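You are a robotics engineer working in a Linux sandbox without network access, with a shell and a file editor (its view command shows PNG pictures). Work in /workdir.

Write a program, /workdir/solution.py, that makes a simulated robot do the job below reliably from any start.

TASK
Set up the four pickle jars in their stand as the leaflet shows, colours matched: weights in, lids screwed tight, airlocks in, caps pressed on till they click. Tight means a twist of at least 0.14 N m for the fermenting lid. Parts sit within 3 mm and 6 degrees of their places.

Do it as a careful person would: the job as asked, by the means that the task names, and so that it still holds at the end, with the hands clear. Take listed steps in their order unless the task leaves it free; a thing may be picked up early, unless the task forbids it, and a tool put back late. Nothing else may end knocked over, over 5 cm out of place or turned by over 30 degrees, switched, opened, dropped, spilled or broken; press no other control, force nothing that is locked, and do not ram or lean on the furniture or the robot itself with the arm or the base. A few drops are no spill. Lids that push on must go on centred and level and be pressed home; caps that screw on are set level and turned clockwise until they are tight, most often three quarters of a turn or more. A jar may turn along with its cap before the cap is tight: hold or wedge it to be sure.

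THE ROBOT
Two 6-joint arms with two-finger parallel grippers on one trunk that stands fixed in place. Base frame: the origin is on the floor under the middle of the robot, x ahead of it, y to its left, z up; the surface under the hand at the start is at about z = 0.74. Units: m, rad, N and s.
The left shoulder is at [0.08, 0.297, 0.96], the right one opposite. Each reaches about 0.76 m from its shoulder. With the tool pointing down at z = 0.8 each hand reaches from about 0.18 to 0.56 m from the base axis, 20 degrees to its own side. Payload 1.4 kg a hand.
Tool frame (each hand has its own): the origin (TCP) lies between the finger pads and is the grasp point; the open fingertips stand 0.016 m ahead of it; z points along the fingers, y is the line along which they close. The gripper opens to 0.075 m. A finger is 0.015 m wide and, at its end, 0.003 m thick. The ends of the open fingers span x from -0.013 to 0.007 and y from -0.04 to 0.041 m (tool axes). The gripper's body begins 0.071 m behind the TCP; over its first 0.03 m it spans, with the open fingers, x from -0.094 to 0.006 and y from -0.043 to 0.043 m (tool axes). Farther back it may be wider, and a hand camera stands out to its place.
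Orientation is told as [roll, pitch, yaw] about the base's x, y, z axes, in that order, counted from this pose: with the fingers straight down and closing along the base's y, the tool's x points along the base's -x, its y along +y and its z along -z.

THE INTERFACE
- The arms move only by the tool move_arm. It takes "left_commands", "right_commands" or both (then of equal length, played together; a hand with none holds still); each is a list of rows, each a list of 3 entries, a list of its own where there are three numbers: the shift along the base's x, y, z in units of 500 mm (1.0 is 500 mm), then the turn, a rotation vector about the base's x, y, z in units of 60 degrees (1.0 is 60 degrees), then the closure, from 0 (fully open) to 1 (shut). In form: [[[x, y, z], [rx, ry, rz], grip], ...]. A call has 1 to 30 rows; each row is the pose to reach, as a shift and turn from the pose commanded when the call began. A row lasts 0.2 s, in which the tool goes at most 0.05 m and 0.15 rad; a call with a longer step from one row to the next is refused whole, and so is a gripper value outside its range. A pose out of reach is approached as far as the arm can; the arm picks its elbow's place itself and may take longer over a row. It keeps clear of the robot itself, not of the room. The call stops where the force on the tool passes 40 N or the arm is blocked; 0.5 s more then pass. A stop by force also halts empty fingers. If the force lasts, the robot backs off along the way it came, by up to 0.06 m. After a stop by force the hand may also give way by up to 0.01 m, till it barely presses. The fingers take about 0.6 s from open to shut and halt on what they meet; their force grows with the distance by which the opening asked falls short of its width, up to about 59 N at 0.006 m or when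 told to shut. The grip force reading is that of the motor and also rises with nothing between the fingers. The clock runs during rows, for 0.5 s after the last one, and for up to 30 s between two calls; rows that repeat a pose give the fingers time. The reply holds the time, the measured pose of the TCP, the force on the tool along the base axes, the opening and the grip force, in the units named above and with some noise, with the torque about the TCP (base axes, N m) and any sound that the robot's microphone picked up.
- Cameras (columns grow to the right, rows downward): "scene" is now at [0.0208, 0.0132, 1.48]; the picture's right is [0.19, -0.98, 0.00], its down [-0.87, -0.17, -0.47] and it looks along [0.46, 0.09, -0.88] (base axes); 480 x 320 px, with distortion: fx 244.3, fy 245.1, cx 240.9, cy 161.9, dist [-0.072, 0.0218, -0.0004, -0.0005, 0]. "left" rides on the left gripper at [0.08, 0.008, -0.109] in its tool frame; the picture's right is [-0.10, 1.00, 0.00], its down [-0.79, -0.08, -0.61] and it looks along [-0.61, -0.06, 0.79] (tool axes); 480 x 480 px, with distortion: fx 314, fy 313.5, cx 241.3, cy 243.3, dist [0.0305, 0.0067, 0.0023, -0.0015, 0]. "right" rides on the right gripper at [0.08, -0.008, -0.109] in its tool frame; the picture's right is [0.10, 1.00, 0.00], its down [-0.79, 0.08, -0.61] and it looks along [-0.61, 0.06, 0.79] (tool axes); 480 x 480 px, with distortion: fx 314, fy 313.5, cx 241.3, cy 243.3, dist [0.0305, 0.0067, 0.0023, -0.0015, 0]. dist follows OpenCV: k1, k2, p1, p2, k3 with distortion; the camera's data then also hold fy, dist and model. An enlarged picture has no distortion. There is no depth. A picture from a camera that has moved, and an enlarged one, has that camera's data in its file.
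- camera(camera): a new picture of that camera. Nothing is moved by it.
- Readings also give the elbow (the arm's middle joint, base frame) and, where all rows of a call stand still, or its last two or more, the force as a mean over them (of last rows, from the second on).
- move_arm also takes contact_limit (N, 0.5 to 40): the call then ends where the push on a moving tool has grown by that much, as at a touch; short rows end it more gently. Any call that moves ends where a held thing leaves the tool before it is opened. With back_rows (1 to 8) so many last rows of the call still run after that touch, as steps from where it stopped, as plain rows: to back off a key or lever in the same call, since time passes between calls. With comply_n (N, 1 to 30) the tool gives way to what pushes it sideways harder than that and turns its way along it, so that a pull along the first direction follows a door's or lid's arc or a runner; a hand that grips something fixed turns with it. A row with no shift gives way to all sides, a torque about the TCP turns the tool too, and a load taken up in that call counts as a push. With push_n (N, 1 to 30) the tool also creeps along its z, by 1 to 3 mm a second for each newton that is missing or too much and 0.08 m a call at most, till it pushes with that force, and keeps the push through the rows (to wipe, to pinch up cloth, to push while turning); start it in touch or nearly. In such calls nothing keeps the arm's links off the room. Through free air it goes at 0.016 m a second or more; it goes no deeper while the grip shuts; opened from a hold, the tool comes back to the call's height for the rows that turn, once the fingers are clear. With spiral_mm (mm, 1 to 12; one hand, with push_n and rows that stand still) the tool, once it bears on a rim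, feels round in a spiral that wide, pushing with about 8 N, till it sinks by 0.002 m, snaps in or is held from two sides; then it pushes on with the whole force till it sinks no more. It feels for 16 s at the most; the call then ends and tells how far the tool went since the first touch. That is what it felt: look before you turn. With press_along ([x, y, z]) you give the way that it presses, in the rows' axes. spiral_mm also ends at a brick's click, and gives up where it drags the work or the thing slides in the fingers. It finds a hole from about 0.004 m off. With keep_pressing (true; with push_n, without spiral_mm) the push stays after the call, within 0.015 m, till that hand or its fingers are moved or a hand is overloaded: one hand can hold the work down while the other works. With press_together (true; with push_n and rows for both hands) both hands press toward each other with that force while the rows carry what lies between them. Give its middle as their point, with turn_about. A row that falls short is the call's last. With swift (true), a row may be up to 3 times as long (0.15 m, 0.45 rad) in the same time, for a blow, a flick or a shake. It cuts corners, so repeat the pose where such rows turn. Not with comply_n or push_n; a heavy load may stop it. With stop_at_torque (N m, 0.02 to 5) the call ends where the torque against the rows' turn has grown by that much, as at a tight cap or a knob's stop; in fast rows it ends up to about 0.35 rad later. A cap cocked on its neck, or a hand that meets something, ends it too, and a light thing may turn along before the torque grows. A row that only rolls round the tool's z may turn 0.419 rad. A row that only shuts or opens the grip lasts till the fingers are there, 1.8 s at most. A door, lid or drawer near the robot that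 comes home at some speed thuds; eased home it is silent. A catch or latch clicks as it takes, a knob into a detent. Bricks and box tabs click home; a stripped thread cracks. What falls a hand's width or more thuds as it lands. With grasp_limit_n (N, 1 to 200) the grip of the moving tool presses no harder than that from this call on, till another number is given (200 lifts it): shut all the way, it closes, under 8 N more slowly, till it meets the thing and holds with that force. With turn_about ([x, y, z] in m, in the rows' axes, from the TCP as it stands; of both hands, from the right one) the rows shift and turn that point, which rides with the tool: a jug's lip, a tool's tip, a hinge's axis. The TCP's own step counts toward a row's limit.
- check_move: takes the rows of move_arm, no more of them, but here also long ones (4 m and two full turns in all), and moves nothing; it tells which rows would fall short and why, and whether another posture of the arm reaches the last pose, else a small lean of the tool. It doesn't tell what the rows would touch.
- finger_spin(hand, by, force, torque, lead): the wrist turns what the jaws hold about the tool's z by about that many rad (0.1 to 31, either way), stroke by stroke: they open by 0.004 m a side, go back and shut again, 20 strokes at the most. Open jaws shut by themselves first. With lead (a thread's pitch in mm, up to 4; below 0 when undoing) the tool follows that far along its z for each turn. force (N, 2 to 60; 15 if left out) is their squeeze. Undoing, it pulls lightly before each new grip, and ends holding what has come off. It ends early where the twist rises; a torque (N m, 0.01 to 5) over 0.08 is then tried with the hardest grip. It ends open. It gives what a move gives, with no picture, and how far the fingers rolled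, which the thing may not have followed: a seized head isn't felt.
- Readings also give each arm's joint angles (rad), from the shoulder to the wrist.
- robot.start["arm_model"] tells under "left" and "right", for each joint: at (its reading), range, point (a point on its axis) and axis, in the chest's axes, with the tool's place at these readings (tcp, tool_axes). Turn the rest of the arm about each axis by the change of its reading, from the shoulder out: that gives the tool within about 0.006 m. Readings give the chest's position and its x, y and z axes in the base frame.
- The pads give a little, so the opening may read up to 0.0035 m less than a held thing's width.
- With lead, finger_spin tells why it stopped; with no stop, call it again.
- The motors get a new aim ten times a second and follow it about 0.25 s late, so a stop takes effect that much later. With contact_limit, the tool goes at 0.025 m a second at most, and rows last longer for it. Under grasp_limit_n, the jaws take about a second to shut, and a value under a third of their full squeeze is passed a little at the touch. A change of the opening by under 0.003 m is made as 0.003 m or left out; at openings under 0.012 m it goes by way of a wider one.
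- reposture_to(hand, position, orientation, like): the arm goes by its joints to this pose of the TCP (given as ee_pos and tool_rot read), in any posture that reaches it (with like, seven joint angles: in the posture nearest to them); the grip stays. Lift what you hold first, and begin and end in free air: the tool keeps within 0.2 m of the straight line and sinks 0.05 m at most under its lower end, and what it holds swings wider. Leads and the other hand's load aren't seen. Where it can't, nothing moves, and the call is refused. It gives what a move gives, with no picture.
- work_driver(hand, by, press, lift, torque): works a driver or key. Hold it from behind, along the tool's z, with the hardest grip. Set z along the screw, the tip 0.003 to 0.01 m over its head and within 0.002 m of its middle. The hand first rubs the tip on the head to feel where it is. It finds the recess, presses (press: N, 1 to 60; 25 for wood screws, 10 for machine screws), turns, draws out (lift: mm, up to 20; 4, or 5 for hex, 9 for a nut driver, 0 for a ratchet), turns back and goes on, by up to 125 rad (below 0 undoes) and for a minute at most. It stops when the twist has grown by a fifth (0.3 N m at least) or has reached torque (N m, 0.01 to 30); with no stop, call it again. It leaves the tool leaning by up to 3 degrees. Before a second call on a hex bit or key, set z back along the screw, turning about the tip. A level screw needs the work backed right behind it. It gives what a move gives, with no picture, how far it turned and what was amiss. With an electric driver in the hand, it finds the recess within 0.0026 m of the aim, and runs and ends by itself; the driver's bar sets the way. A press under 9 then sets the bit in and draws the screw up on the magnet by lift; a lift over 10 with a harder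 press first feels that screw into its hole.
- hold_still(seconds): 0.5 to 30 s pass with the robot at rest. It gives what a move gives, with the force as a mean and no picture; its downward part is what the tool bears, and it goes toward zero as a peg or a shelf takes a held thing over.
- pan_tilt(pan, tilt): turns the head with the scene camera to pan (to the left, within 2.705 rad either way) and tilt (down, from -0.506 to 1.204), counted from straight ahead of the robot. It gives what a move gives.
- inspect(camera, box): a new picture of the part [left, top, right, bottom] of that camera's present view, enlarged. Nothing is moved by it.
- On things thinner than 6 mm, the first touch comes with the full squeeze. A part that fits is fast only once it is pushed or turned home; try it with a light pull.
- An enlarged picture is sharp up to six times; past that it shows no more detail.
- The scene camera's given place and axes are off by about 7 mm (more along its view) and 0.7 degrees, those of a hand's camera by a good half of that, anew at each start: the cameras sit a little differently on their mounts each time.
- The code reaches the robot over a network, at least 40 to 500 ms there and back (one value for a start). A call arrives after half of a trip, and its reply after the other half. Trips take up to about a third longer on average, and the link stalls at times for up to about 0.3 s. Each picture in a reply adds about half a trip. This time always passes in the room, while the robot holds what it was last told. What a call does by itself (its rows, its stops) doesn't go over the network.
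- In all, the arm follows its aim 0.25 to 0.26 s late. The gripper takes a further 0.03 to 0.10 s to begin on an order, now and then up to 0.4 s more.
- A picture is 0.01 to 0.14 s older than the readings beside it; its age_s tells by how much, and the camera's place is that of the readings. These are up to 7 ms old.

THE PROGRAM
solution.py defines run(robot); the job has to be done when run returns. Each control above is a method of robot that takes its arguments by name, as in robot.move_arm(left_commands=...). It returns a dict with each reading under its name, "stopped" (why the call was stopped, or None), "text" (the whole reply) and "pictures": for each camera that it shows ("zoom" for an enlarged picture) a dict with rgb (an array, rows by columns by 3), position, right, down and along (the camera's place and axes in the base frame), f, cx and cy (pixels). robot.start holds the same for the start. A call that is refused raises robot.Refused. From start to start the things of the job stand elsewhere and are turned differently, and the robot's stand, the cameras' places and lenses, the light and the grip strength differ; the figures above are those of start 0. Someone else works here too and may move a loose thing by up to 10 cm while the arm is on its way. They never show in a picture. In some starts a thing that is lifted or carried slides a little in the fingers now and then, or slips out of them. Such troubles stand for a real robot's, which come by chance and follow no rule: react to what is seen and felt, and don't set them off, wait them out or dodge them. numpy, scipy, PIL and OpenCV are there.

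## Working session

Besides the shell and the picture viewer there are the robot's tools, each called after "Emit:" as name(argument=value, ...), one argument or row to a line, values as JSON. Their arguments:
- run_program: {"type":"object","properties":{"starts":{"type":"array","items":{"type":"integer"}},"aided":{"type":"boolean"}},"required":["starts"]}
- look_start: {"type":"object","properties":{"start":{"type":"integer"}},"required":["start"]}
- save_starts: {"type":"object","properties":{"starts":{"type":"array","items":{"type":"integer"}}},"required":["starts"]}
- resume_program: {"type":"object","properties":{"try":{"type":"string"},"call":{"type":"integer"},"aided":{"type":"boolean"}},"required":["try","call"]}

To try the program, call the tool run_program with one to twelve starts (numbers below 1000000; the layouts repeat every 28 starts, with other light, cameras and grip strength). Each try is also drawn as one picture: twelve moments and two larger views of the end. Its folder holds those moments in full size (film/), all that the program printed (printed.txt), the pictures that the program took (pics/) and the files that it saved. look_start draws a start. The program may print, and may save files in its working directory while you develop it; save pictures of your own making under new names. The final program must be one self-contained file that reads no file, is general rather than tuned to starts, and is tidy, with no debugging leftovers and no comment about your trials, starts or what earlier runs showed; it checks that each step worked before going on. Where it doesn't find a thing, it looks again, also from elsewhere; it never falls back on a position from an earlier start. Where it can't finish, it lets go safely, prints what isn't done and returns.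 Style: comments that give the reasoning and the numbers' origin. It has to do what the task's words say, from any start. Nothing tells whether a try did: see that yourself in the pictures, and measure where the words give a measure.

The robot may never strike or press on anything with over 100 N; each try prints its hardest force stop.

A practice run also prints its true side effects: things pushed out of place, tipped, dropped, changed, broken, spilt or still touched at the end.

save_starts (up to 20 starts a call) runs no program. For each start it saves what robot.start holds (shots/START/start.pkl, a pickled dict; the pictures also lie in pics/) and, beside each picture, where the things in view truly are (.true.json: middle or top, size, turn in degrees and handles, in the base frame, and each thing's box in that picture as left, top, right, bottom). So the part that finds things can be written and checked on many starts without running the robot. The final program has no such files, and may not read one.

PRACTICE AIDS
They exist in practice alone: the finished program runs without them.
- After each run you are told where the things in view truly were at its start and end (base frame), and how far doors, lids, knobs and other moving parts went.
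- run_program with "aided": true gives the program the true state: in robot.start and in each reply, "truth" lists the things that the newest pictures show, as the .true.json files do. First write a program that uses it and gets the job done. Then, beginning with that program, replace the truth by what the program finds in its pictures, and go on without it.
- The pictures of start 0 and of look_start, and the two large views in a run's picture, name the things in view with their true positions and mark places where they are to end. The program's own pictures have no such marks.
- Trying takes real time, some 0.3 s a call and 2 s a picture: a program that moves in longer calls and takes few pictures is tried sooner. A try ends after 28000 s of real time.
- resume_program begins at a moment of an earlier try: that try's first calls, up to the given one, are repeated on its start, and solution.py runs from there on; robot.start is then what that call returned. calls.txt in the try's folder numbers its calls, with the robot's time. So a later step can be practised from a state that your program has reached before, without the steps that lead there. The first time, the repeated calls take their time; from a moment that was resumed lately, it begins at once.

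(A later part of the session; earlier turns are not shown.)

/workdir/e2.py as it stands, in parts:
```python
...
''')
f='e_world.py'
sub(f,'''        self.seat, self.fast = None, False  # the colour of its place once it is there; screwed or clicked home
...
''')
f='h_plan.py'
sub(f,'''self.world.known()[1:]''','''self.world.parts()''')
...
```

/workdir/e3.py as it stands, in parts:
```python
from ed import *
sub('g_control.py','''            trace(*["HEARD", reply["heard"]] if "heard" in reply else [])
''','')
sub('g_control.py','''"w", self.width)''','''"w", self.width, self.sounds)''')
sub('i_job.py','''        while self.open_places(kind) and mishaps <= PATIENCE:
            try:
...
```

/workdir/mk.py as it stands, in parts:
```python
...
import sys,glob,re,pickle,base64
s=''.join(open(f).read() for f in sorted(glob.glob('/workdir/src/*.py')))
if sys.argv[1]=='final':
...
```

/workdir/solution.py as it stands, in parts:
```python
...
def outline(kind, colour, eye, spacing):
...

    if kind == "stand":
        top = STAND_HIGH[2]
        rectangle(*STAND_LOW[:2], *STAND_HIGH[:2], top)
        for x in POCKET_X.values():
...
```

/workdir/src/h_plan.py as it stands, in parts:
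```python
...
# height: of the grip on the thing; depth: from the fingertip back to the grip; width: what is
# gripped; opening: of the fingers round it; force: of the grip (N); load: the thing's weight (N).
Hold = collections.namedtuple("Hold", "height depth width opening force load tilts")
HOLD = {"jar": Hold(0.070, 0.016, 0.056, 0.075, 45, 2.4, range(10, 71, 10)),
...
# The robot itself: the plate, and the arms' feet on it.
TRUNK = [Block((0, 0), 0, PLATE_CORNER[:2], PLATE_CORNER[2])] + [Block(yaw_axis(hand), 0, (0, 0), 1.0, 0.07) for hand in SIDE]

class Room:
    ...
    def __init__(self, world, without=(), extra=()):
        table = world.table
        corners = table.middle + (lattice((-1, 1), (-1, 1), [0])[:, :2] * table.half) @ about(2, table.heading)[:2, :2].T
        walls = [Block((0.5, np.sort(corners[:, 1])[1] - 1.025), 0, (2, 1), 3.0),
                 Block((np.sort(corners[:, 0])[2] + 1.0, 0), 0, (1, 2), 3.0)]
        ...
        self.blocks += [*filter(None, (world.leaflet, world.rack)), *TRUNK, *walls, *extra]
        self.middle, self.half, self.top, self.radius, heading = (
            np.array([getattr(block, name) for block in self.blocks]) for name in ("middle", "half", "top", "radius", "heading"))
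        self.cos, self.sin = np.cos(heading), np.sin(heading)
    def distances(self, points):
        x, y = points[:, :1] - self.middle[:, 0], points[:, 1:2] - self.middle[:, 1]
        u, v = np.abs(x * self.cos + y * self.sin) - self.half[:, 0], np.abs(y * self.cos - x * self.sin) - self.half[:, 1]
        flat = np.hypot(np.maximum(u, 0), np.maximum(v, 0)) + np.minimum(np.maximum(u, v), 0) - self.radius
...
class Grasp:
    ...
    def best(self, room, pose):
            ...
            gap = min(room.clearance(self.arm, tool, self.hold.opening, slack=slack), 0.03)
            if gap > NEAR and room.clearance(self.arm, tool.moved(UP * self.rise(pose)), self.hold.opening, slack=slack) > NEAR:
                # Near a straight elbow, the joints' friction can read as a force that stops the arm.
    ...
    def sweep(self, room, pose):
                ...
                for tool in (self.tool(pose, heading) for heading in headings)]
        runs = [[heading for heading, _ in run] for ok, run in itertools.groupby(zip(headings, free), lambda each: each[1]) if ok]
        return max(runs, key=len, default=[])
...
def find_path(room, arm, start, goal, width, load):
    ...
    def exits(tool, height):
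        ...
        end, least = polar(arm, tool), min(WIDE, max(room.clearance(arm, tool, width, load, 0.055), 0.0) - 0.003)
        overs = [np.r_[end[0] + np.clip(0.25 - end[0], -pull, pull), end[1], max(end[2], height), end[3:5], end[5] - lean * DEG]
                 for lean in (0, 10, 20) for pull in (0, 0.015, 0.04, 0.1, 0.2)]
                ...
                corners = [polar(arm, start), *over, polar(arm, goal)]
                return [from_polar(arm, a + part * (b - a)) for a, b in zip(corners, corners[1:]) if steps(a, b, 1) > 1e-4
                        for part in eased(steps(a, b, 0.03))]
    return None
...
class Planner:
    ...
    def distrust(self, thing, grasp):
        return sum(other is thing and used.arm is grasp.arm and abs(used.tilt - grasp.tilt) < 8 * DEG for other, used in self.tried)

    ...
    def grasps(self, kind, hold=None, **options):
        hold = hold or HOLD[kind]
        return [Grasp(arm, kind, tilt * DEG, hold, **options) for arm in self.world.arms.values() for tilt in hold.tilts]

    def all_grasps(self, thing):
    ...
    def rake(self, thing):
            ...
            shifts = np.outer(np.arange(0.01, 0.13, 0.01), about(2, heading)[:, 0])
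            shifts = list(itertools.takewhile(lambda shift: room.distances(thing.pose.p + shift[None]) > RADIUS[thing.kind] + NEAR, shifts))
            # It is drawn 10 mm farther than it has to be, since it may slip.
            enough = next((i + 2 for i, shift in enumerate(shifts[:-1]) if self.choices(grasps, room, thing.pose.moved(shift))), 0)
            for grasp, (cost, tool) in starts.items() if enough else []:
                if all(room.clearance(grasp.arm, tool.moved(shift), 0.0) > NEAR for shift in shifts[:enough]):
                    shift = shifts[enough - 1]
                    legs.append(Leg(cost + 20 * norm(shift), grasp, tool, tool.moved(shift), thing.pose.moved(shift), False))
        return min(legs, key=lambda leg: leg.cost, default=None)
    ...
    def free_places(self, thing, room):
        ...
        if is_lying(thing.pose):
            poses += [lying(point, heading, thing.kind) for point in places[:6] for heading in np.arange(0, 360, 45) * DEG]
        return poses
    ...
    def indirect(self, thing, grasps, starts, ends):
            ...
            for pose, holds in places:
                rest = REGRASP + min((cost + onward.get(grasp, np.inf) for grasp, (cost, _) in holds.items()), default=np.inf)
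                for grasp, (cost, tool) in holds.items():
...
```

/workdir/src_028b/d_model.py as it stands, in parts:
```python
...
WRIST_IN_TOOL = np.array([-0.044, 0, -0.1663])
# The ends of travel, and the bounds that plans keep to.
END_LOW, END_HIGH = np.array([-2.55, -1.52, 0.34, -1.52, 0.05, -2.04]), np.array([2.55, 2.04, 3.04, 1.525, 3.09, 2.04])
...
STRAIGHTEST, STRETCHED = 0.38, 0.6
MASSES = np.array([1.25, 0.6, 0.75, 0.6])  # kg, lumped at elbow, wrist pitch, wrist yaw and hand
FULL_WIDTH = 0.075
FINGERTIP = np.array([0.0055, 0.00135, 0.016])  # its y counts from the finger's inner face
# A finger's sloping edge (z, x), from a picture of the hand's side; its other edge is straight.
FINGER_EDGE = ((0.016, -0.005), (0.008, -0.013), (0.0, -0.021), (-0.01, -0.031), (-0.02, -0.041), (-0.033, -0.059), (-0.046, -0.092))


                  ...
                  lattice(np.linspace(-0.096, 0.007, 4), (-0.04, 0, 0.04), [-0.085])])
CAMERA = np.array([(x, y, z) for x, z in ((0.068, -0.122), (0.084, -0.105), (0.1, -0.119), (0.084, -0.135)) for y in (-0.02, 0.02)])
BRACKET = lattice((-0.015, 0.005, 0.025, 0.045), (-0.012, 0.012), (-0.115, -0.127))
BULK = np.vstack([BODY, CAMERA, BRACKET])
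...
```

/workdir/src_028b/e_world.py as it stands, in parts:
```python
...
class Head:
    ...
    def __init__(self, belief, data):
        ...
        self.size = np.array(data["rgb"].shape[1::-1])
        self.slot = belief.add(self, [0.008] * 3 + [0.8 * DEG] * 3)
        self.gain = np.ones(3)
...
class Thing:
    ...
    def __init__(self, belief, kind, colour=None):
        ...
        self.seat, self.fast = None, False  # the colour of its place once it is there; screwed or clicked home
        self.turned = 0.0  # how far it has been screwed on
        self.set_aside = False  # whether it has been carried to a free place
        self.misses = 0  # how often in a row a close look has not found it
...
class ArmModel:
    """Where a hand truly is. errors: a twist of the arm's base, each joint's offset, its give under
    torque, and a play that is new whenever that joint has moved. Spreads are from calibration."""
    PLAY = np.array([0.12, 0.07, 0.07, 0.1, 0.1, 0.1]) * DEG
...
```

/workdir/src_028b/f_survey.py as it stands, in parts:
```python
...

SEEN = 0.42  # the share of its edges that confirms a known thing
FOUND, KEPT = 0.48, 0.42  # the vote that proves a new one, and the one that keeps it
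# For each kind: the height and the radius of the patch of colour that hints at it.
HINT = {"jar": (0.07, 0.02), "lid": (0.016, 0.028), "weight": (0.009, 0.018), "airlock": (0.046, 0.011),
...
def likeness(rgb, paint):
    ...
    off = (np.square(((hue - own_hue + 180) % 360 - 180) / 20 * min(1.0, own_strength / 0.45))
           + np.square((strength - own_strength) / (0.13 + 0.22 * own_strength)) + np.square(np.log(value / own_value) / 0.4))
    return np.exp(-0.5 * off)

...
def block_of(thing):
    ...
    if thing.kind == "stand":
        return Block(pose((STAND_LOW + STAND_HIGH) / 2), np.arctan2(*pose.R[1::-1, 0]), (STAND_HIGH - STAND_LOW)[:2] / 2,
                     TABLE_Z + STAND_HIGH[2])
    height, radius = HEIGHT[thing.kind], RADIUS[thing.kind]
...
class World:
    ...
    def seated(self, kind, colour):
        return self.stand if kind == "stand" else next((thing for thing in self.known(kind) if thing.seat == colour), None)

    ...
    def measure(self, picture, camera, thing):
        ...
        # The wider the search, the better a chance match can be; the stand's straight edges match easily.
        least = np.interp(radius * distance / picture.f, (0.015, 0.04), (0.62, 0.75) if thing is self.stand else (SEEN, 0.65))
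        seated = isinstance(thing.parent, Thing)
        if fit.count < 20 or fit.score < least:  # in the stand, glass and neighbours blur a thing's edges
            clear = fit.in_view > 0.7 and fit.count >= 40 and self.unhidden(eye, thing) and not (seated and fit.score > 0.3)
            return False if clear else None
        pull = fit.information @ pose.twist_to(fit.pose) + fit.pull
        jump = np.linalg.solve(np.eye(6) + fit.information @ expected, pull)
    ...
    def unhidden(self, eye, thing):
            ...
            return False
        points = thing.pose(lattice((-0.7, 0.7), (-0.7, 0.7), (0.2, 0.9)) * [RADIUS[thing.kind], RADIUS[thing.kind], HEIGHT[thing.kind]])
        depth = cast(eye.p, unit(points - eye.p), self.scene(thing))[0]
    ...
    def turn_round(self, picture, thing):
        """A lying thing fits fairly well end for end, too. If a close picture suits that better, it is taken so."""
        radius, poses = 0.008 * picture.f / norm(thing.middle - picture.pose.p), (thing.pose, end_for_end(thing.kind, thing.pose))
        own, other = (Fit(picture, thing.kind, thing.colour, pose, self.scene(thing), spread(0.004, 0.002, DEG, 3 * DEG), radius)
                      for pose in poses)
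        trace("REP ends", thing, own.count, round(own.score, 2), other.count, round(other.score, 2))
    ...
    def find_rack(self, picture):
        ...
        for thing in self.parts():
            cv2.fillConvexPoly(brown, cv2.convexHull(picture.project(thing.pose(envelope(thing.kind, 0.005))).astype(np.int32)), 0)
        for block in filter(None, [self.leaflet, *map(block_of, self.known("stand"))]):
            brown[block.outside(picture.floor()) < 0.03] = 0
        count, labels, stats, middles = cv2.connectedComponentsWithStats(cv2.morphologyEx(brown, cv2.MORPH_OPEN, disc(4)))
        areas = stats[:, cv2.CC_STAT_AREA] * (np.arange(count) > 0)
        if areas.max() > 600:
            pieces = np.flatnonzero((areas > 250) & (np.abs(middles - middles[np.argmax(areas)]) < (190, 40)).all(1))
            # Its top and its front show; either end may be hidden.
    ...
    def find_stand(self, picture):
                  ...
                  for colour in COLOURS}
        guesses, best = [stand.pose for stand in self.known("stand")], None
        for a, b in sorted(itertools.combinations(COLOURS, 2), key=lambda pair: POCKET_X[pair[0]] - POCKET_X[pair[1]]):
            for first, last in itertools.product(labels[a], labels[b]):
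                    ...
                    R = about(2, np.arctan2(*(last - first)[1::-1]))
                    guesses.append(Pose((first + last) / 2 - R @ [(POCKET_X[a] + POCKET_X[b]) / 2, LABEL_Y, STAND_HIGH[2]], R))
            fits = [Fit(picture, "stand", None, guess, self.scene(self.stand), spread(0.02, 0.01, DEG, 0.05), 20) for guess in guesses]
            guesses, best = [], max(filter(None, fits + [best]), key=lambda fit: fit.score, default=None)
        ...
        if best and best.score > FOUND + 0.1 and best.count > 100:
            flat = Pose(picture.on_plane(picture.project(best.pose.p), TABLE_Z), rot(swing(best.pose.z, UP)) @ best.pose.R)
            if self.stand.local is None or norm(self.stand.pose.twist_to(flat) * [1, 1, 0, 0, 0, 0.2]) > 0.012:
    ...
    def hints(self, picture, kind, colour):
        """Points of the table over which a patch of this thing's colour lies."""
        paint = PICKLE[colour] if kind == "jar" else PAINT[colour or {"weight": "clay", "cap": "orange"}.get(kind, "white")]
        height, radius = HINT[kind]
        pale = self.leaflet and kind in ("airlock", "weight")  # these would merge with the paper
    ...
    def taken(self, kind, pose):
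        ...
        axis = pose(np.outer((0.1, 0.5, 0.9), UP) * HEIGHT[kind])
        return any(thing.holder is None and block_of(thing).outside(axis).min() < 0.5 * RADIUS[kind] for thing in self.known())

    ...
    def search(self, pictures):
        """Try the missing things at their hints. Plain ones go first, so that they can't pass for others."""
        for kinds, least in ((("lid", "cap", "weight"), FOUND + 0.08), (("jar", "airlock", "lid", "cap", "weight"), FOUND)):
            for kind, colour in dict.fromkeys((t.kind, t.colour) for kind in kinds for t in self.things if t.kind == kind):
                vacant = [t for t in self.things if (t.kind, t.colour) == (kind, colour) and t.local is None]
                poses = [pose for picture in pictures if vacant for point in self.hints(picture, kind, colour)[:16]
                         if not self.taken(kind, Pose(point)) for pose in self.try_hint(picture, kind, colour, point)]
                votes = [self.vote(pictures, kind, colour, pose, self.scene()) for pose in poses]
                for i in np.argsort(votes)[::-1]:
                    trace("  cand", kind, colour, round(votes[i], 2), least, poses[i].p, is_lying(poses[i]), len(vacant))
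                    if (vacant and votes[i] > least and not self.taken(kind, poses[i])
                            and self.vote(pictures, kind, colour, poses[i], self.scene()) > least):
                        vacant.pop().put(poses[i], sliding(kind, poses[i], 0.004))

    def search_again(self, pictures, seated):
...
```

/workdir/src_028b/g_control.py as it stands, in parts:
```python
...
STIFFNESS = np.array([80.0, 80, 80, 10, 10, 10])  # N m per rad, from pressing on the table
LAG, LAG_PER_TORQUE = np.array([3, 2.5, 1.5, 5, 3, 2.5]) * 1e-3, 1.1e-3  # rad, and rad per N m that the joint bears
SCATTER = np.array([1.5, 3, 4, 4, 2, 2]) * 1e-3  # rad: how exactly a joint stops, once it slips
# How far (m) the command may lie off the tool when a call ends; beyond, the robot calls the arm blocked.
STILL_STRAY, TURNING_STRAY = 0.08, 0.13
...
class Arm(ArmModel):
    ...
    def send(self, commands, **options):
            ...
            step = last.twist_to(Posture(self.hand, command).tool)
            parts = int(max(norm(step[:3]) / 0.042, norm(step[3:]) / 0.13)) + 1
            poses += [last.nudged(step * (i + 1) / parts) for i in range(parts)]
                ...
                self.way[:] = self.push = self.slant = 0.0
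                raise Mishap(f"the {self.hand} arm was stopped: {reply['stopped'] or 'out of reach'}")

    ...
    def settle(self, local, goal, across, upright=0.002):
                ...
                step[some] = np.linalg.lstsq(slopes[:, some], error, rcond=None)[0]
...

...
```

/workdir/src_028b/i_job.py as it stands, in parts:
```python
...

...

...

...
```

```bash
cd /workdir && cat > /tmp/a.py <<'EOF'
from ed import *
D,E,F,G,H,I='d_model.py','e_world.py','f_survey.py','g_control.py','h_plan.py','i_job.py'
sub(D,'''(-0.02, -0.041), (-0.033, -0.059)''','''(-0.02, -0.041),
               (-0.033, -0.059)''')
sub(D,'''(0.084, -0.135)) for y''','''(0.084, -0.135))
                   for y''')
sub(D,'''# The ends of travel, and the bounds that plans keep to.''','''# The ends of travel, and the bounds that plans keep to: these leave room for corrections and wind-up.''')
sub(D,'''# kg, lumped at elbow, wrist pitch, wrist yaw and hand''','''# kg, estimated, at elbow, wrist pitch, wrist yaw and hand''')
sub(D,'''# its y counts from the finger's inner face''','''# as the hand's camera sees it; y counts from the finger's inner face''')
sub(E,'''        self.slot = belief.add(self, [0.008] * 3 + [0.8 * DEG] * 3)''','''        self.slot = belief.add(self, [0.008] * 3 + [0.8 * DEG] * 3)  # a little over its stated errors''')
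sub(E,'''torque, and a play that is new whenever that joint has moved. Spreads are from calibration."""''','''torque, and a play that is new whenever that joint has moved; the camera's mount comes last. Usual
    values and spreads are from fitting this model to pictures of the table from many postures."""''')
sub(F,'''SEEN = 0.42  # the share of its edges that confirms a known thing
FOUND, KEPT = 0.48, 0.42  # the vote that proves a new one, and the one that keeps it
''','''# These lie between what a thing scores and what bare table or another thing does.
SEEN = 0.42  # the share of its edges that confirms a known thing
FOUND, KEPT = 0.48, 0.42  # the vote that proves a new one, and the one that keeps it
''')
sub(F,'''           + np.square((strength - own_strength) / (0.13 + 0.22 * own_strength)) + np.square(np.log(value / own_value) / 0.4))''',
'''           + np.square((strength - own_strength) / (0.13 + 0.22 * own_strength))
           + np.square(np.log(value / own_value) / 0.4))''')
sub(F,'''        return Block(pose((STAND_LOW + STAND_HIGH) / 2), np.arctan2(*pose.R[1::-1, 0]), (STAND_HIGH - STAND_LOW)[:2] / 2,
                     TABLE_Z + STAND_HIGH[2])''','''        return Block(pose((STAND_LOW + STAND_HIGH) / 2), np.arctan2(*pose.R[1::-1, 0]),
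                     (STAND_HIGH - STAND_LOW)[:2] / 2, TABLE_Z + STAND_HIGH[2])''')
sub(F,'''        return self.stand if kind == "stand" else next((thing for thing in self.known(kind) if thing.seat == colour), None)''',
'''        if kind == "stand":
            return self.stand
        return next((thing for thing in self.known(kind) if thing.seat == colour), None)''')
sub(F,'''        least = np.interp(radius * distance / picture.f, (0.015, 0.04), (0.62, 0.75) if thing is self.stand else (SEEN, 0.65))''',
'''        bounds = (0.62, 0.75) if thing is self.stand else (SEEN, 0.65)
        least = np.interp(radius * distance / picture.f, (0.015, 0.04), bounds)''')
sub(F,'''        if fit.count < 20 or fit.score < least:  # in the stand, glass and neighbours blur a thing's edges
            clear = fit.in_view > 0.7 and fit.count >= 40 and self.unhidden(eye, thing) and not (seated and fit.score > 0.3)
            return False if clear else None''','''        if fit.count < 20 or fit.score < least:
            blurred = seated and fit.score > 0.3  # by the glass and the neighbours in the stand
            clear = fit.in_view > 0.7 and fit.count >= 40 and self.unhidden(eye, thing) and not blurred
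            return False if clear else None''')
sub(F,'''        points = thing.pose(lattice((-0.7, 0.7), (-0.7, 0.7), (0.2, 0.9)) * [RADIUS[thing.kind], RADIUS[thing.kind], HEIGHT[thing.kind]])''',
'''        across = RADIUS[thing.kind] * np.array([-0.7, 0.7])
        points = thing.pose(lattice(across, across, HEIGHT[thing.kind] * np.array([0.2, 0.9])))''')
sub(F,'''        radius, poses = 0.008 * picture.f / norm(thing.middle - picture.pose.p), (thing.pose, end_for_end(thing.kind, thing.pose))
        own, other = (Fit(picture, thing.kind, thing.colour, pose, self.scene(thing), spread(0.004, 0.002, DEG, 3 * DEG), radius)
                      for pose in poses)''','''        poses = thing.pose, end_for_end(thing.kind, thing.pose)
        prior, radius = spread(0.004, 0.002, DEG, 3 * DEG), 0.008 * picture.f / norm(thing.middle - picture.pose.p)
        own, other = (Fit(picture, thing.kind, thing.colour, pose, self.scene(thing), prior, radius) for pose in poses)''')
sub(F,'''            cv2.fillConvexPoly(brown, cv2.convexHull(picture.project(thing.pose(envelope(thing.kind, 0.005))).astype(np.int32)), 0)''',
'''            corners = picture.project(thing.pose(envelope(thing.kind, 0.005)))
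            cv2.fillConvexPoly(brown, cv2.convexHull(corners.astype(np.int32)), 0)''')
sub(F,'''        count, labels, stats, middles = cv2.connectedComponentsWithStats(cv2.morphologyEx(brown, cv2.MORPH_OPEN, disc(4)))
        areas = stats[:, cv2.CC_STAT_AREA] * (np.arange(count) > 0)
        if areas.max() > 600:
''','''        brown = cv2.morphologyEx(brown, cv2.MORPH_OPEN, disc(4))
        count, labels, stats, middles = cv2.connectedComponentsWithStats(brown)
        areas = stats[:, cv2.CC_STAT_AREA] * (np.arange(count) > 0)
        if areas.max() > 600:  # a pixel is about a millimetre here; things before it may cut it into pieces
''')
sub(F,'''                    guesses.append(Pose((first + last) / 2 - R @ [(POCKET_X[a] + POCKET_X[b]) / 2, LABEL_Y, STAND_HIGH[2]], R))
            fits = [Fit(picture, "stand", None, guess, self.scene(self.stand), spread(0.02, 0.01, DEG, 0.05), 20) for guess in guesses]''',
'''                    between = [(POCKET_X[a] + POCKET_X[b]) / 2, LABEL_Y, STAND_HIGH[2]]
                    guesses.append(Pose((first + last) / 2 - R @ between, R))
            fits = [Fit(picture, "stand", None, guess, self.scene(self.stand), prior, 20) for guess in guesses]''')
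sub(F,'''        guesses, best = [stand.pose for stand in self.known("stand")], None
''','''        guesses, best, prior = [stand.pose for stand in self.known("stand")], None, spread(0.02, 0.01, DEG, 0.05)
''')
sub(F,'''            flat = Pose(picture.on_plane(picture.project(best.pose.p), TABLE_Z), rot(swing(best.pose.z, UP)) @ best.pose.R)''',
'''            foot = picture.on_plane(picture.project(best.pose.p), TABLE_Z)
            flat = Pose(foot, rot(swing(best.pose.z, UP)) @ best.pose.R)''')
sub(F,'''        paint = PICKLE[colour] if kind == "jar" else PAINT[colour or {"weight": "clay", "cap": "orange"}.get(kind, "white")]
''','''        name = colour or {"weight": "clay", "airlock": "white", "cap": "orange"}[kind]
        paint = (PICKLE if kind == "jar" else PAINT)[name]
''')
sub(F,'''        return any(thing.holder is None and block_of(thing).outside(axis).min() < 0.5 * RADIUS[kind] for thing in self.known())''',
'''        return any(block_of(thing).outside(axis).min() < 0.5 * RADIUS[kind] for thing in self.known() if not thing.holder)''')
sub(F,'''        for kinds, least in ((("lid", "cap", "weight"), FOUND + 0.08), (("jar", "airlock", "lid", "cap", "weight"), FOUND)):
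            for kind, colour in dict.fromkeys((t.kind, t.colour) for kind in kinds for t in self.things if t.kind == kind):
                vacant = [t for t in self.things if (t.kind, t.colour) == (kind, colour) and t.local is None]
                poses = [pose for picture in pictures if vacant for point in self.hints(picture, kind, colour)[:16]
                         if not self.taken(kind, Pose(point)) for pose in self.try_hint(picture, kind, colour, point)]
                votes = [self.vote(pictures, kind, colour, pose, self.scene()) for pose in poses]
                for i in np.argsort(votes)[::-1]:
                    trace("  cand", kind, colour, round(votes[i], 2), least, poses[i].p, is_lying(poses[i]), len(vacant))
                    if (vacant and votes[i] > least and not self.taken(kind, poses[i])
                            and self.vote(pictures, kind, colour, poses[i], self.scene()) > least):
                        vacant.pop().put(poses[i], sliding(kind, poses[i], 0.004))
''','''        plain = ("lid", "cap", "weight")
        for kinds, least in ((plain, FOUND + 0.08), (("jar", "airlock") + plain, FOUND)):
            for kind, colour in itertools.product(kinds, (None,) + COLOURS):
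                vacant = [t for t in self.things if (t.kind, t.colour) == (kind, colour) and t.local is None]
                poses = [pose for picture in pictures if vacant for point in self.hints(picture, kind, colour)[:16]
                         if not self.taken(kind, Pose(point)) for pose in self.try_hint(picture, kind, colour, point)]
                votes = [self.vote(pictures, kind, colour, pose, self.scene()) for pose in poses]
                for i in np.argsort(votes)[::-1]:
                    trace("  cand", kind, colour, round(votes[i], 2), least, poses[i].p, is_lying(poses[i]), len(vacant))
                    if (vacant and votes[i] > least and not self.taken(kind, poses[i])
                            and self.vote(pictures, kind, colour, poses[i], self.scene()) > least):
                        vacant.pop().put(poses[i], sliding(kind, poses[i], 0.004))
''')
sub(G,'''                cost = norm(error - slopes @ step) ** 2 + norm(slopes[:, some] * SCATTER[some]) ** 2 + step @ step / 0.05 ** 2''',
'''                cost = (norm(error - slopes @ step) ** 2 + norm(slopes[:, some] * SCATTER[some]) ** 2
                        + step @ step / 0.05 ** 2)''')
sub(G,'''            self.world.read(self.world.robot.reposture_to(hand=self.hand, position=list(self.aim.p), orientation=list(angles)))
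''','''            reply = self.world.robot.reposture_to(hand=self.hand, position=list(self.aim.p), orientation=list(angles))
            self.world.read(reply)
''')
sub(G,'''LAG, LAG_PER_TORQUE = np.array([3, 2.5, 1.5, 5, 3, 2.5]) * 1e-3, 1.1e-3  # rad, and rad per N m that the joint bears
SCATTER = np.array([1.5, 3, 4, 4, 2, 2]) * 1e-3  # rad: how exactly a joint stops, once it slips
''','''# From moves in free air: how far each joint stops short (rad, and rad per N m that it bears), and how exactly.
LAG, LAG_PER_TORQUE = np.array([3, 2.5, 1.5, 5, 3, 2.5]) * 1e-3, 1.1e-3
SCATTER = np.array([1.5, 3, 4, 4, 2, 2]) * 1e-3
''')
sub(G,'''            parts = int(max(norm(step[:3]) / 0.042, norm(step[3:]) / 0.13)) + 1''','''            parts = int(max(norm(step[:3]) / 0.042, norm(step[3:]) / 0.13)) + 1  # within a row's 0.05 m and 0.15 rad''')
sub(H,'''TRUNK = [Block((0, 0), 0, PLATE_CORNER[:2], PLATE_CORNER[2])] + [Block(yaw_axis(hand), 0, (0, 0), 1.0, 0.07) for hand in SIDE]''',
'''TRUNK = [Block((0, 0), 0, PLATE_CORNER[:2], PLATE_CORNER[2]),
         *(Block(yaw_axis(hand), 0, (0, 0), 1.0, 0.07) for hand in SIDE)]''')
sub(H,'''        corners = table.middle + (lattice((-1, 1), (-1, 1), [0])[:, :2] * table.half) @ about(2, table.heading)[:2, :2].T
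        walls = [''','''        corners = table.middle + (lattice(*np.outer(table.half, (-1, 1)), [0]) @ about(2, table.heading).T)[:, :2]
        # Walls stand 0.04 m beyond the table's right edge, and behind its far one.
        walls = [''')
sub(H,'''        self.middle, self.half, self.top, self.radius, heading = (
            np.array([getattr(block, name) for block in self.blocks]) for name in ("middle", "half", "top", "radius", "heading"))''',
'''        self.middle, self.half, self.top, self.radius, heading = map(np.array, zip(*(
            (block.middle, block.half, block.top, block.radius, block.heading) for block in self.blocks)))''')
sub(H,'''        x, y = points[:, :1] - self.middle[:, 0], points[:, 1:2] - self.middle[:, 1]
        u, v = np.abs(x * self.cos + y * self.sin) - self.half[:, 0], np.abs(y * self.cos - x * self.sin) - self.half[:, 1]''',
'''        """From each point to the nearest block; negative within."""
        x, y = points[:, :1] - self.middle[:, 0], points[:, 1:2] - self.middle[:, 1]
        u = np.abs(x * self.cos + y * self.sin) - self.half[:, 0]
        v = np.abs(y * self.cos - x * self.sin) - self.half[:, 1]''')
sub(H,'''            if gap > NEAR and room.clearance(self.arm, tool.moved(UP * self.rise(pose)), self.hold.opening, slack=slack) > NEAR:''',
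'''            above = tool.moved(UP * self.rise(pose))
            if gap > NEAR and room.clearance(self.arm, above, self.hold.opening, slack=slack) > NEAR:''')
sub(H,'''        runs = [[heading for heading, _ in run] for ok, run in itertools.groupby(zip(headings, free), lambda each: each[1]) if ok]''',
'''        runs = [list(headings[list(run)]) for ok, run in itertools.groupby(range(len(free)), free.__getitem__) if ok]''')
sub(H,'''        overs = [np.r_[end[0] + np.clip(0.25 - end[0], -pull, pull), end[1], max(end[2], height), end[3:5], end[5] - lean * DEG]''',
'''        overs = [end + [np.clip(0.25 - end[0], -pull, pull), 0, max(height - end[2], 0), 0, 0, -lean * DEG]''')
sub(H,'''                return [from_polar(arm, a + part * (b - a)) for a, b in zip(corners, corners[1:]) if steps(a, b, 1) > 1e-4
                        for part in eased(steps(a, b, 0.03))]''','''                return [from_polar(arm, a + part * (b - a)) for a, b in zip(corners, corners[1:])
                        if steps(a, b, 1) > 1e-4 for part in eased(steps(a, b, 0.03))]''')
sub(H,'''        return sum(other is thing and used.arm is grasp.arm and abs(used.tilt - grasp.tilt) < 8 * DEG for other, used in self.tried)''',
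'''        """How often much the same grasp has just gone wrong on this thing."""
        return sum(other is thing and used.arm is grasp.arm and abs(used.tilt - grasp.tilt) < 8 * DEG
                   for other, used in self.tried)''')
sub(H,'''        return [Grasp(arm, kind, tilt * DEG, hold, **options) for arm in self.world.arms.values() for tilt in hold.tilts]''',
'''        return [Grasp(arm, kind, tilt * DEG, hold, **options)
                for arm in self.world.arms.values() for tilt in hold.tilts]''')
sub(H,'''            shifts = list(itertools.takewhile(lambda shift: room.distances(thing.pose.p + shift[None]) > RADIUS[thing.kind] + NEAR, shifts))
            # It is drawn 10 mm farther than it has to be, since it may slip.
            enough = next((i + 2 for i, shift in enumerate(shifts[:-1]) if self.choices(grasps, room, thing.pose.moved(shift))), 0)
            for grasp, (cost, tool) in starts.items() if enough else []:
                if all(room.clearance(grasp.arm, tool.moved(shift), 0.0) > NEAR for shift in shifts[:enough]):
                    shift = shifts[enough - 1]
                    legs.append(Leg(cost + 20 * norm(shift), grasp, tool, tool.moved(shift), thing.pose.moved(shift), False))''',
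'''            shifts = shifts[np.logical_and.accumulate(room.distances(thing.pose.p + shifts) > RADIUS[thing.kind] + NEAR)]
            poses = [thing.pose.moved(shift) for shift in shifts]
            # It is drawn 10 mm farther than it has to be, since it may slip.
            last = next((i + 1 for i, pose in enumerate(poses[:-1]) if self.choices(grasps, room, pose)), 0)
            for grasp, (cost, tool) in starts.items() if last else []:
                if all(room.clearance(grasp.arm, tool.moved(shift), 0.0) > NEAR for shift in shifts[:last + 1]):
                    legs.append(Leg(cost + 0.2 * last, grasp, tool, tool.moved(shifts[last]), poses[last], False))''')
sub(H,'''            poses += [lying(point, heading, thing.kind) for point in places[:6] for heading in np.arange(0, 360, 45) * DEG]''',
'''            poses += [lying(point, heading * DEG, thing.kind) for point in places[:6] for heading in range(0, 360, 45)]''')
sub(H,'''                rest = REGRASP + min((cost + onward.get(grasp, np.inf) for grasp, (cost, _) in holds.items()), default=np.inf)''',
'''                rests = [cost + onward.get(grasp, np.inf) for grasp, (cost, _) in holds.items()]
                rest = REGRASP + min(rests, default=np.inf)''')
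sub(H,'''# gripped; opening: of the fingers round it; force: of the grip (N); load: the thing's weight (N).
''','''# gripped; opening: of the fingers round it; force: of the grip (N); load: the thing's weight (N);
# tilts: the leans (degrees) at which the fingers' sloping edges and the hand stay off thing and table.
# A jar is held below its neck, a weight by its knob, an airlock below its rim. At 30 N a part stays
# put in the fingers while it is pushed in, and keeps its shape.
''')
sub(I,'''                try:
                    self.travel(arm, from_polar(arm, [out, side * bearing * DEG, height, side * turn * DEG, 0, -tilt * DEG]))
''','''                view = from_polar(arm, [out, side * bearing * DEG, height, side * turn * DEG, 0, -tilt * DEG])
                try:
                    self.travel(arm, view)
''')
sub(I,'''            if not thing.holder and (verdict is False or thing.parent in lost or (thing is self.doubted and not verdict)):
''','''            unproven = thing is self.doubted and not verdict
            if not thing.holder and (verdict is False or thing.parent in lost or unproven):
''')
sub(I,'''        return [colour for colour in COLOURS if all(self.done(each, colour) for each in earlier) and not self.done(kind, colour)]''',
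'''        return [colour for colour in COLOURS
                if all(self.done(each, colour) for each in earlier) and not self.done(kind, colour)]''')
sub(I,'''        pairs = [(thing, colour) for thing in loose for colour in goals if thing.colour in (None, colour) and starts[thing]]''',
'''        pairs = [(thing, colour) for thing in loose if starts[thing] for colour in goals if thing.colour in (None, colour)]''')
sub(I,'''        legs = {(thing, colour): planner.direct(starts[thing], ends(starts[thing], colour), goals[colour]) for thing, colour in pairs}''',
'''        legs = {(thing, colour): planner.direct(starts[thing], ends(starts[thing], colour), goals[colour])
                for thing, colour in pairs}''')
sub(I,'''            return min(sum(other[i] is pair[i] for other in direct) for i in (0, 1)), min(leg.cost for leg in legs[pair])''',
'''            partners = min(sum(other[i] is pair[i] for other in direct) for i in (0, 1))
            return partners, min(leg.cost for leg in legs[pair])''')
sub(I,'''            yield thing, colour, planner.cheapest(thing, planner.indirect(thing, grasps[thing], starts[thing], ends(grasps[thing], colour)))''',
'''            detours = planner.indirect(thing, grasps[thing], starts[thing], ends(grasps[thing], colour))
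            yield thing, colour, planner.cheapest(thing, detours)''')
sub(I,'''            self.assume_seated(thing)
        else:
            pose = lying(thing.middle, np.arctan2(*pose.z[1::-1]), thing.kind) if is_lying(pose) else Pose(np.r_[pose.p[:2], TABLE_Z])
            thing.leave(pose, sliding(thing.kind, pose, 0.002))''','''            return self.assume_seated(thing)
        if is_lying(pose):
            pose = lying(thing.middle, np.arctan2(*pose.z[1::-1]), thing.kind)
        else:
            pose = Pose(np.r_[pose.p[:2], TABLE_Z])
        thing.leave(pose, sliding(thing.kind, pose, 0.002))''')
sub(I,'''        thing.put(self.seat_pose(thing.kind, thing.seat).moved(UP * unsure / 2), spread(seat.play, 0.0004 + unsure / 2, (0.3 + 300 * unsure) * DEG),
                  self.world.seated(seat.on, thing.seat))''','''        pose = self.seat_pose(thing.kind, thing.seat).moved(UP * unsure / 2)
        doubt = spread(seat.play, 0.0004 + unsure / 2, (0.3 + 300 * unsure) * DEG)
        thing.put(pose, doubt, self.world.seated(seat.on, thing.seat))''')
sub(I,'''        """The jar leaves a weight over 2 mm of play, so it is let go in the very middle, and anew if it then lies off."""''',
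'''        """The jar leaves a weight over 2 mm of play, so it is let go in the very middle; anew if it then lies off."""''')
sub(I,'''# counts as in; play: sideways, as a sigma.''','''# counts as in; play: sideways, as a sigma. The heights are measured on parts that are home.''')
sub(I,'''# The lid needs 0.14 N m. The wrist's friction adds up to 0.09 to the reading, so that is what means nothing.''',
'''# The lid needs 0.14 N m. The wrist's friction adds up to 0.09 to the reading, so both bounds lie that much higher.''')
# move touch and rake to the taking section
p='/workdir/src/'+I; s=open(p).read()
a,b=s.index('    def touch(self'),s.index('    # Taking and letting go.')
blk=s[a:b]; s=s[:a]+s[b:]
s=s.replace('    # Fitting.\n',blk+'    # Fitting.\n')
s=s.replace('    def rake(self, thing, leg):\n','    def rake(self, thing, leg):\n        """Draw a thing over the table; the pads grip its top better than the table grips its foot."""\n')
s=s.replace('    def step(self, kind):','    # The course of the job.\n\n    def step(self, kind):')
open(p,'w').write(s)
EOF
python3 - < /tmp/a.py && python3 mk.py final && awk 'length>121{print FILENAME":"FNR": "length}' solution.py; cat > /workdir/lint.py <<'EOF'
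import ast,re,collections
s=open('/workdir/solution.py').read(); t=ast.parse(s)
words=collections.Counter(re.findall(r'[A-Za-z_]\w*',s))
for n in ast.walk(t):
    if isinstance(n,(ast.FunctionDef,ast.ClassDef)) and words[n.name]<2 and not n.name.startswith('__'): print('unused def',n.name)
    if isinstance(n,ast.FunctionDef):
        st={x.id for x in ast.walk(n) if isinstance(x,ast.Name) and isinstance(x.ctx,ast.Store)}|{a.arg for a in n.args.args}
        ld={x.id for x in ast.walk(n) if isinstance(x,ast.Name) and isinstance(x.ctx,ast.Load)}
        if st-ld-{'_','self'}: print(n.name,'unused',st-ld-{'_','self'})
at=lambda c:{x.attr for x in ast.walk(t) if isinstance(x,ast.Attribute) and isinstance(x.ctx,c)}
print('attrs never read',at(ast.Store)-at(ast.Load))
print('globals',[x.id for n in t.body if isinstance(n,ast.Assign) for x in ast.walk(n) if isinstance(x,ast.Name) and isinstance(x.ctx,ast.Store) and words[x.id]<2])
print(re.findall(r'.*\b(?:trace|snapshot|record|truth|pickle\.|open\().*',s))
EOF
python3 lint.py; grep -h "STOP" runs/028_*/trace.txt runs/026_*/trace.txt | cut -c1-260 | head -4; sed -n 1,12p fk.py | cut -c1-160
```

```text
solution.py:1203: 122
solution.py:1968: 123
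attrs never read set()
globals []
['        radius = min(70, 2 * np.sqrt(np.trace((2 * expected + thing.freedom())[:3, :3]) / 2) * picture.f / distance)', '        """Large corrections are not linear, so a first pass only brings an arm\'s model near the truth.']
466 STOP stopped in row 12 (left hand): the arm was blocked; the commanded pose is now the measured one 0.0586 [-0.7  0.3  0.7]
720 STOP stopped in row 9 (right hand): the held thing left the tool; the commanded pose is now the measured one 0.0 [-1.1  0.5  0.3]
605 STOP stopped in row 8 (left hand): the arm was blocked; the commanded pose is now the measured one 0.0588 [ 1.  -1.   3.1]
520 STOP None 0.0751 [0.9 0.4 0.7]
"""kinematic fake: tests planning/logic, no vision. fk.py N (saved layout) or RUN (state after begin)"""
from sn import *
import glob
class Fake:
    Refused=RuntimeError
    def __init__(s,start):
        s.start=start; s.r={k:v for k,v in s.start.items() if k!='pictures'}; s.calls=0; s.rows=0; s.goal=None; s.w=0; s.maxpush=0
    def move_arm(s,**k):
        s.calls+=1
        for h in SIDE:
            rows=k.get(h+'_commands')
            if not rows: continue
```

```bash
cd /workdir && python3 - <<'EOF'
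from ed import *
sub('g_control.py','''                raise Mishap(f"the {self.hand} arm was stopped: {reply['stopped'] or 'out of reach'}")''','''                raise Mishap(reply["stopped"] or f"a pose was out of the {self.hand} arm's reach")''')
EOF
sed -n '1203p;1968p' solution.py; python3 mk.py xf.py && (timeout 500 python3 fk.py 4 2>&1 | tail -4 | cut -c1-250 & timeout 500 python3 fk.py 22 2>&1 | tail -4 | cut -c1-250; wait)
```

```text
        return any(block_of(thing).outside(axis).min() < 0.5 * RADIUS[kind] for thing in self.known() if not thing.holder)
        pairs = [(thing, colour) for thing in loose if starts[thing] for colour in goals if thing.colour in (None, colour)]
4 jL20 jR20 jR50 jL50 wL15 wL20 wL25 wL30 lL25 sL10 lR50 sL10 aL20 aL20 cR40 sL25 | 264 2252 8s
22 jL20 jR20 jR20 jR40 wL15 wL15 wL20 wL55 lR30 sL10 lL30 sL10 aL15 aL20 cL30 sL15 cR35 sL20 | 288 2305 8s
```

```bash
cd /workdir && python3 - <<'EOF'
from ed import *
E,I='e_world.py','i_job.py'
sub(E,'''        self.turned = 0.0  # how far it has been screwed on
''','''        self.bound = None  # the colour of the place to which it was last carried
        self.turned = 0.0  # how far it has been screwed on
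''')
sub(I,'''            arm.sounds, thing.turned = "", 0.0
''','''            arm.sounds, thing.turned, thing.bound = "", 0.0, colour
''')
sub(I,'''            self.tour(picture, doubts)
        self.wary''','''            self.tour(picture, doubts)
            self.find_fallen()
        self.wary''')
redef(I,'''
    def find_fallen(self):
        """A thing that shows nowhere on the table may have slipped from the fingers into its place."""
        world = self.world
        for thing in world.things:
            if thing.local is None and thing.bound and not world.seated(thing.kind, thing.bound):
                thing.seat = thing.bound
                self.assume_seated(thing)
                picture = world.through_head(thing.middle, 6)
                trace("REP fallen", thing, world.vote([picture], thing.kind, thing.colour, thing.pose, world.scene(thing)))
                if world.vote([picture], thing.kind, thing.colour, thing.pose, world.scene(thing)) < FOUND:
                    thing.forget()
''',after='survey')
sub(I,'''            if thing.local is None and thing.bound and not world.seated(thing.kind, thing.bound):
''','''            vacant = thing.local is None and thing.bound and not world.seated(thing.kind, thing.bound)
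            if vacant and thing.bound in self.open_places(thing.kind):
''')
sub(I,'''        pairs = [(thing, colour) for thing in loose if starts[thing] for colour in goals if thing.colour in (None, colour)]''',
'''        pairs = [(thing, colour) for thing in loose if starts[thing]
                 for colour in goals if thing.colour in (None, colour)]''')
sub('f_survey.py','''        return any(block_of(thing).outside(axis).min() < 0.5 * RADIUS[kind] for thing in self.known() if not thing.holder)''',
'''        blocks = [block_of(thing) for thing in self.known() if not thing.holder]
        return any(block.outside(axis).min() < 0.5 * RADIUS[kind] for block in blocks)''')
EOF
cat > xd.py <<'EOF'
# dev test: my own program lets go of one thing of some kinds just over its seat, to exercise the recovery
DROPPED=set()
def main(robot):
    which=({'weight','cap'},{'jar','lid'},{'airlock','weight'})[int(abs(robot.start['left_ee_pos'][0])*1e4)%3]
    trace('REP which',which)
    old=Job.sight; oi=Job.insert
    def insert(s,thing,colour,leg):
        # votes for an empty seat, for comparison
        if thing.kind not in DROPPED and False: pass
        return oi(s,thing,colour,leg)
    def sight(s,thing,colour,zoom):
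        if zoom==6 and thing.kind in which and thing.kind not in DROPPED:
            DROPPED.add(thing.kind); arm=thing.holder
            arm.settle(thing.local, Pose(s.seat_pose(thing.kind,colour).p+UP*(SEAT[thing.kind].depth+0.003), thing.pose.R), 0.0007)
            trace('REP DROP',thing,colour); arm.load=0; arm.open_to(HOLD[thing.kind].width+0.008); arm.shift(UP*0.03); arm.grip(30)
        return old(s,thing,colour,zoom)
    Job.sight=sight
    os=Job.survey
    def survey(s):
        os(s); w=s.world
        for kind in SEAT:
            for c in s.open_places(kind):
                if not w.seated(kind,c):
                    p=s.seat_pose(kind,c); trace('REP empty',kind,c,round(w.vote([w.through_head(p.p+UP*HEIGHT[kind]/2,6)],kind,c if kind in('jar','lid') else None,p,w.scene()),2))
            for c in COLOURS:
                t=w.seated(kind,c)
                if t and t is max(w.stack(c),key=lambda t:t.pose.p[2]): trace('REP full',kind,c,round(w.vote([w.through_head(t.middle,6)],kind,t.colour,t.pose,w.scene(t)),2))
    Job.survey=survey
    run_job(robot)
EOF
python3 mk.py xd.py && python3 - <<'EOF'
import pickle
for n in (0,1,5,10,12,13):
    s=pickle.load(open(f'/workdir/shots/{n}/start.pkl','rb')); print(n,int(abs(s['left_ee_pos'][0])*1e4)%3)
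EOF
```

```text
0 1
1 1
5 1
10 1
12 1
13 2
```

```bash
cd /workdir && python3 - <<'EOF'
import pickle
print([(n,int(abs(pickle.load(open(f'/workdir/shots/{n}/start.pkl','rb'))['left_ee_pos'][0])*1e4)%3) for n in range(28)])
EOF
```

```text
[(0, 1), (1, 1), (2, 1), (3, 0), (4, 0), (5, 1), (6, 2), (7, 1), (8, 1), (9, 2), (10, 1), (11, 1), (12, 1), (13, 2), (14, 1), (15, 0), (16, 0), (17, 1), (18, 0), (19, 1), (20, 2), (21, 0), (22, 0), (23, 0), (24, 2), (25, 0), (26, 2), (27, 0)]
```

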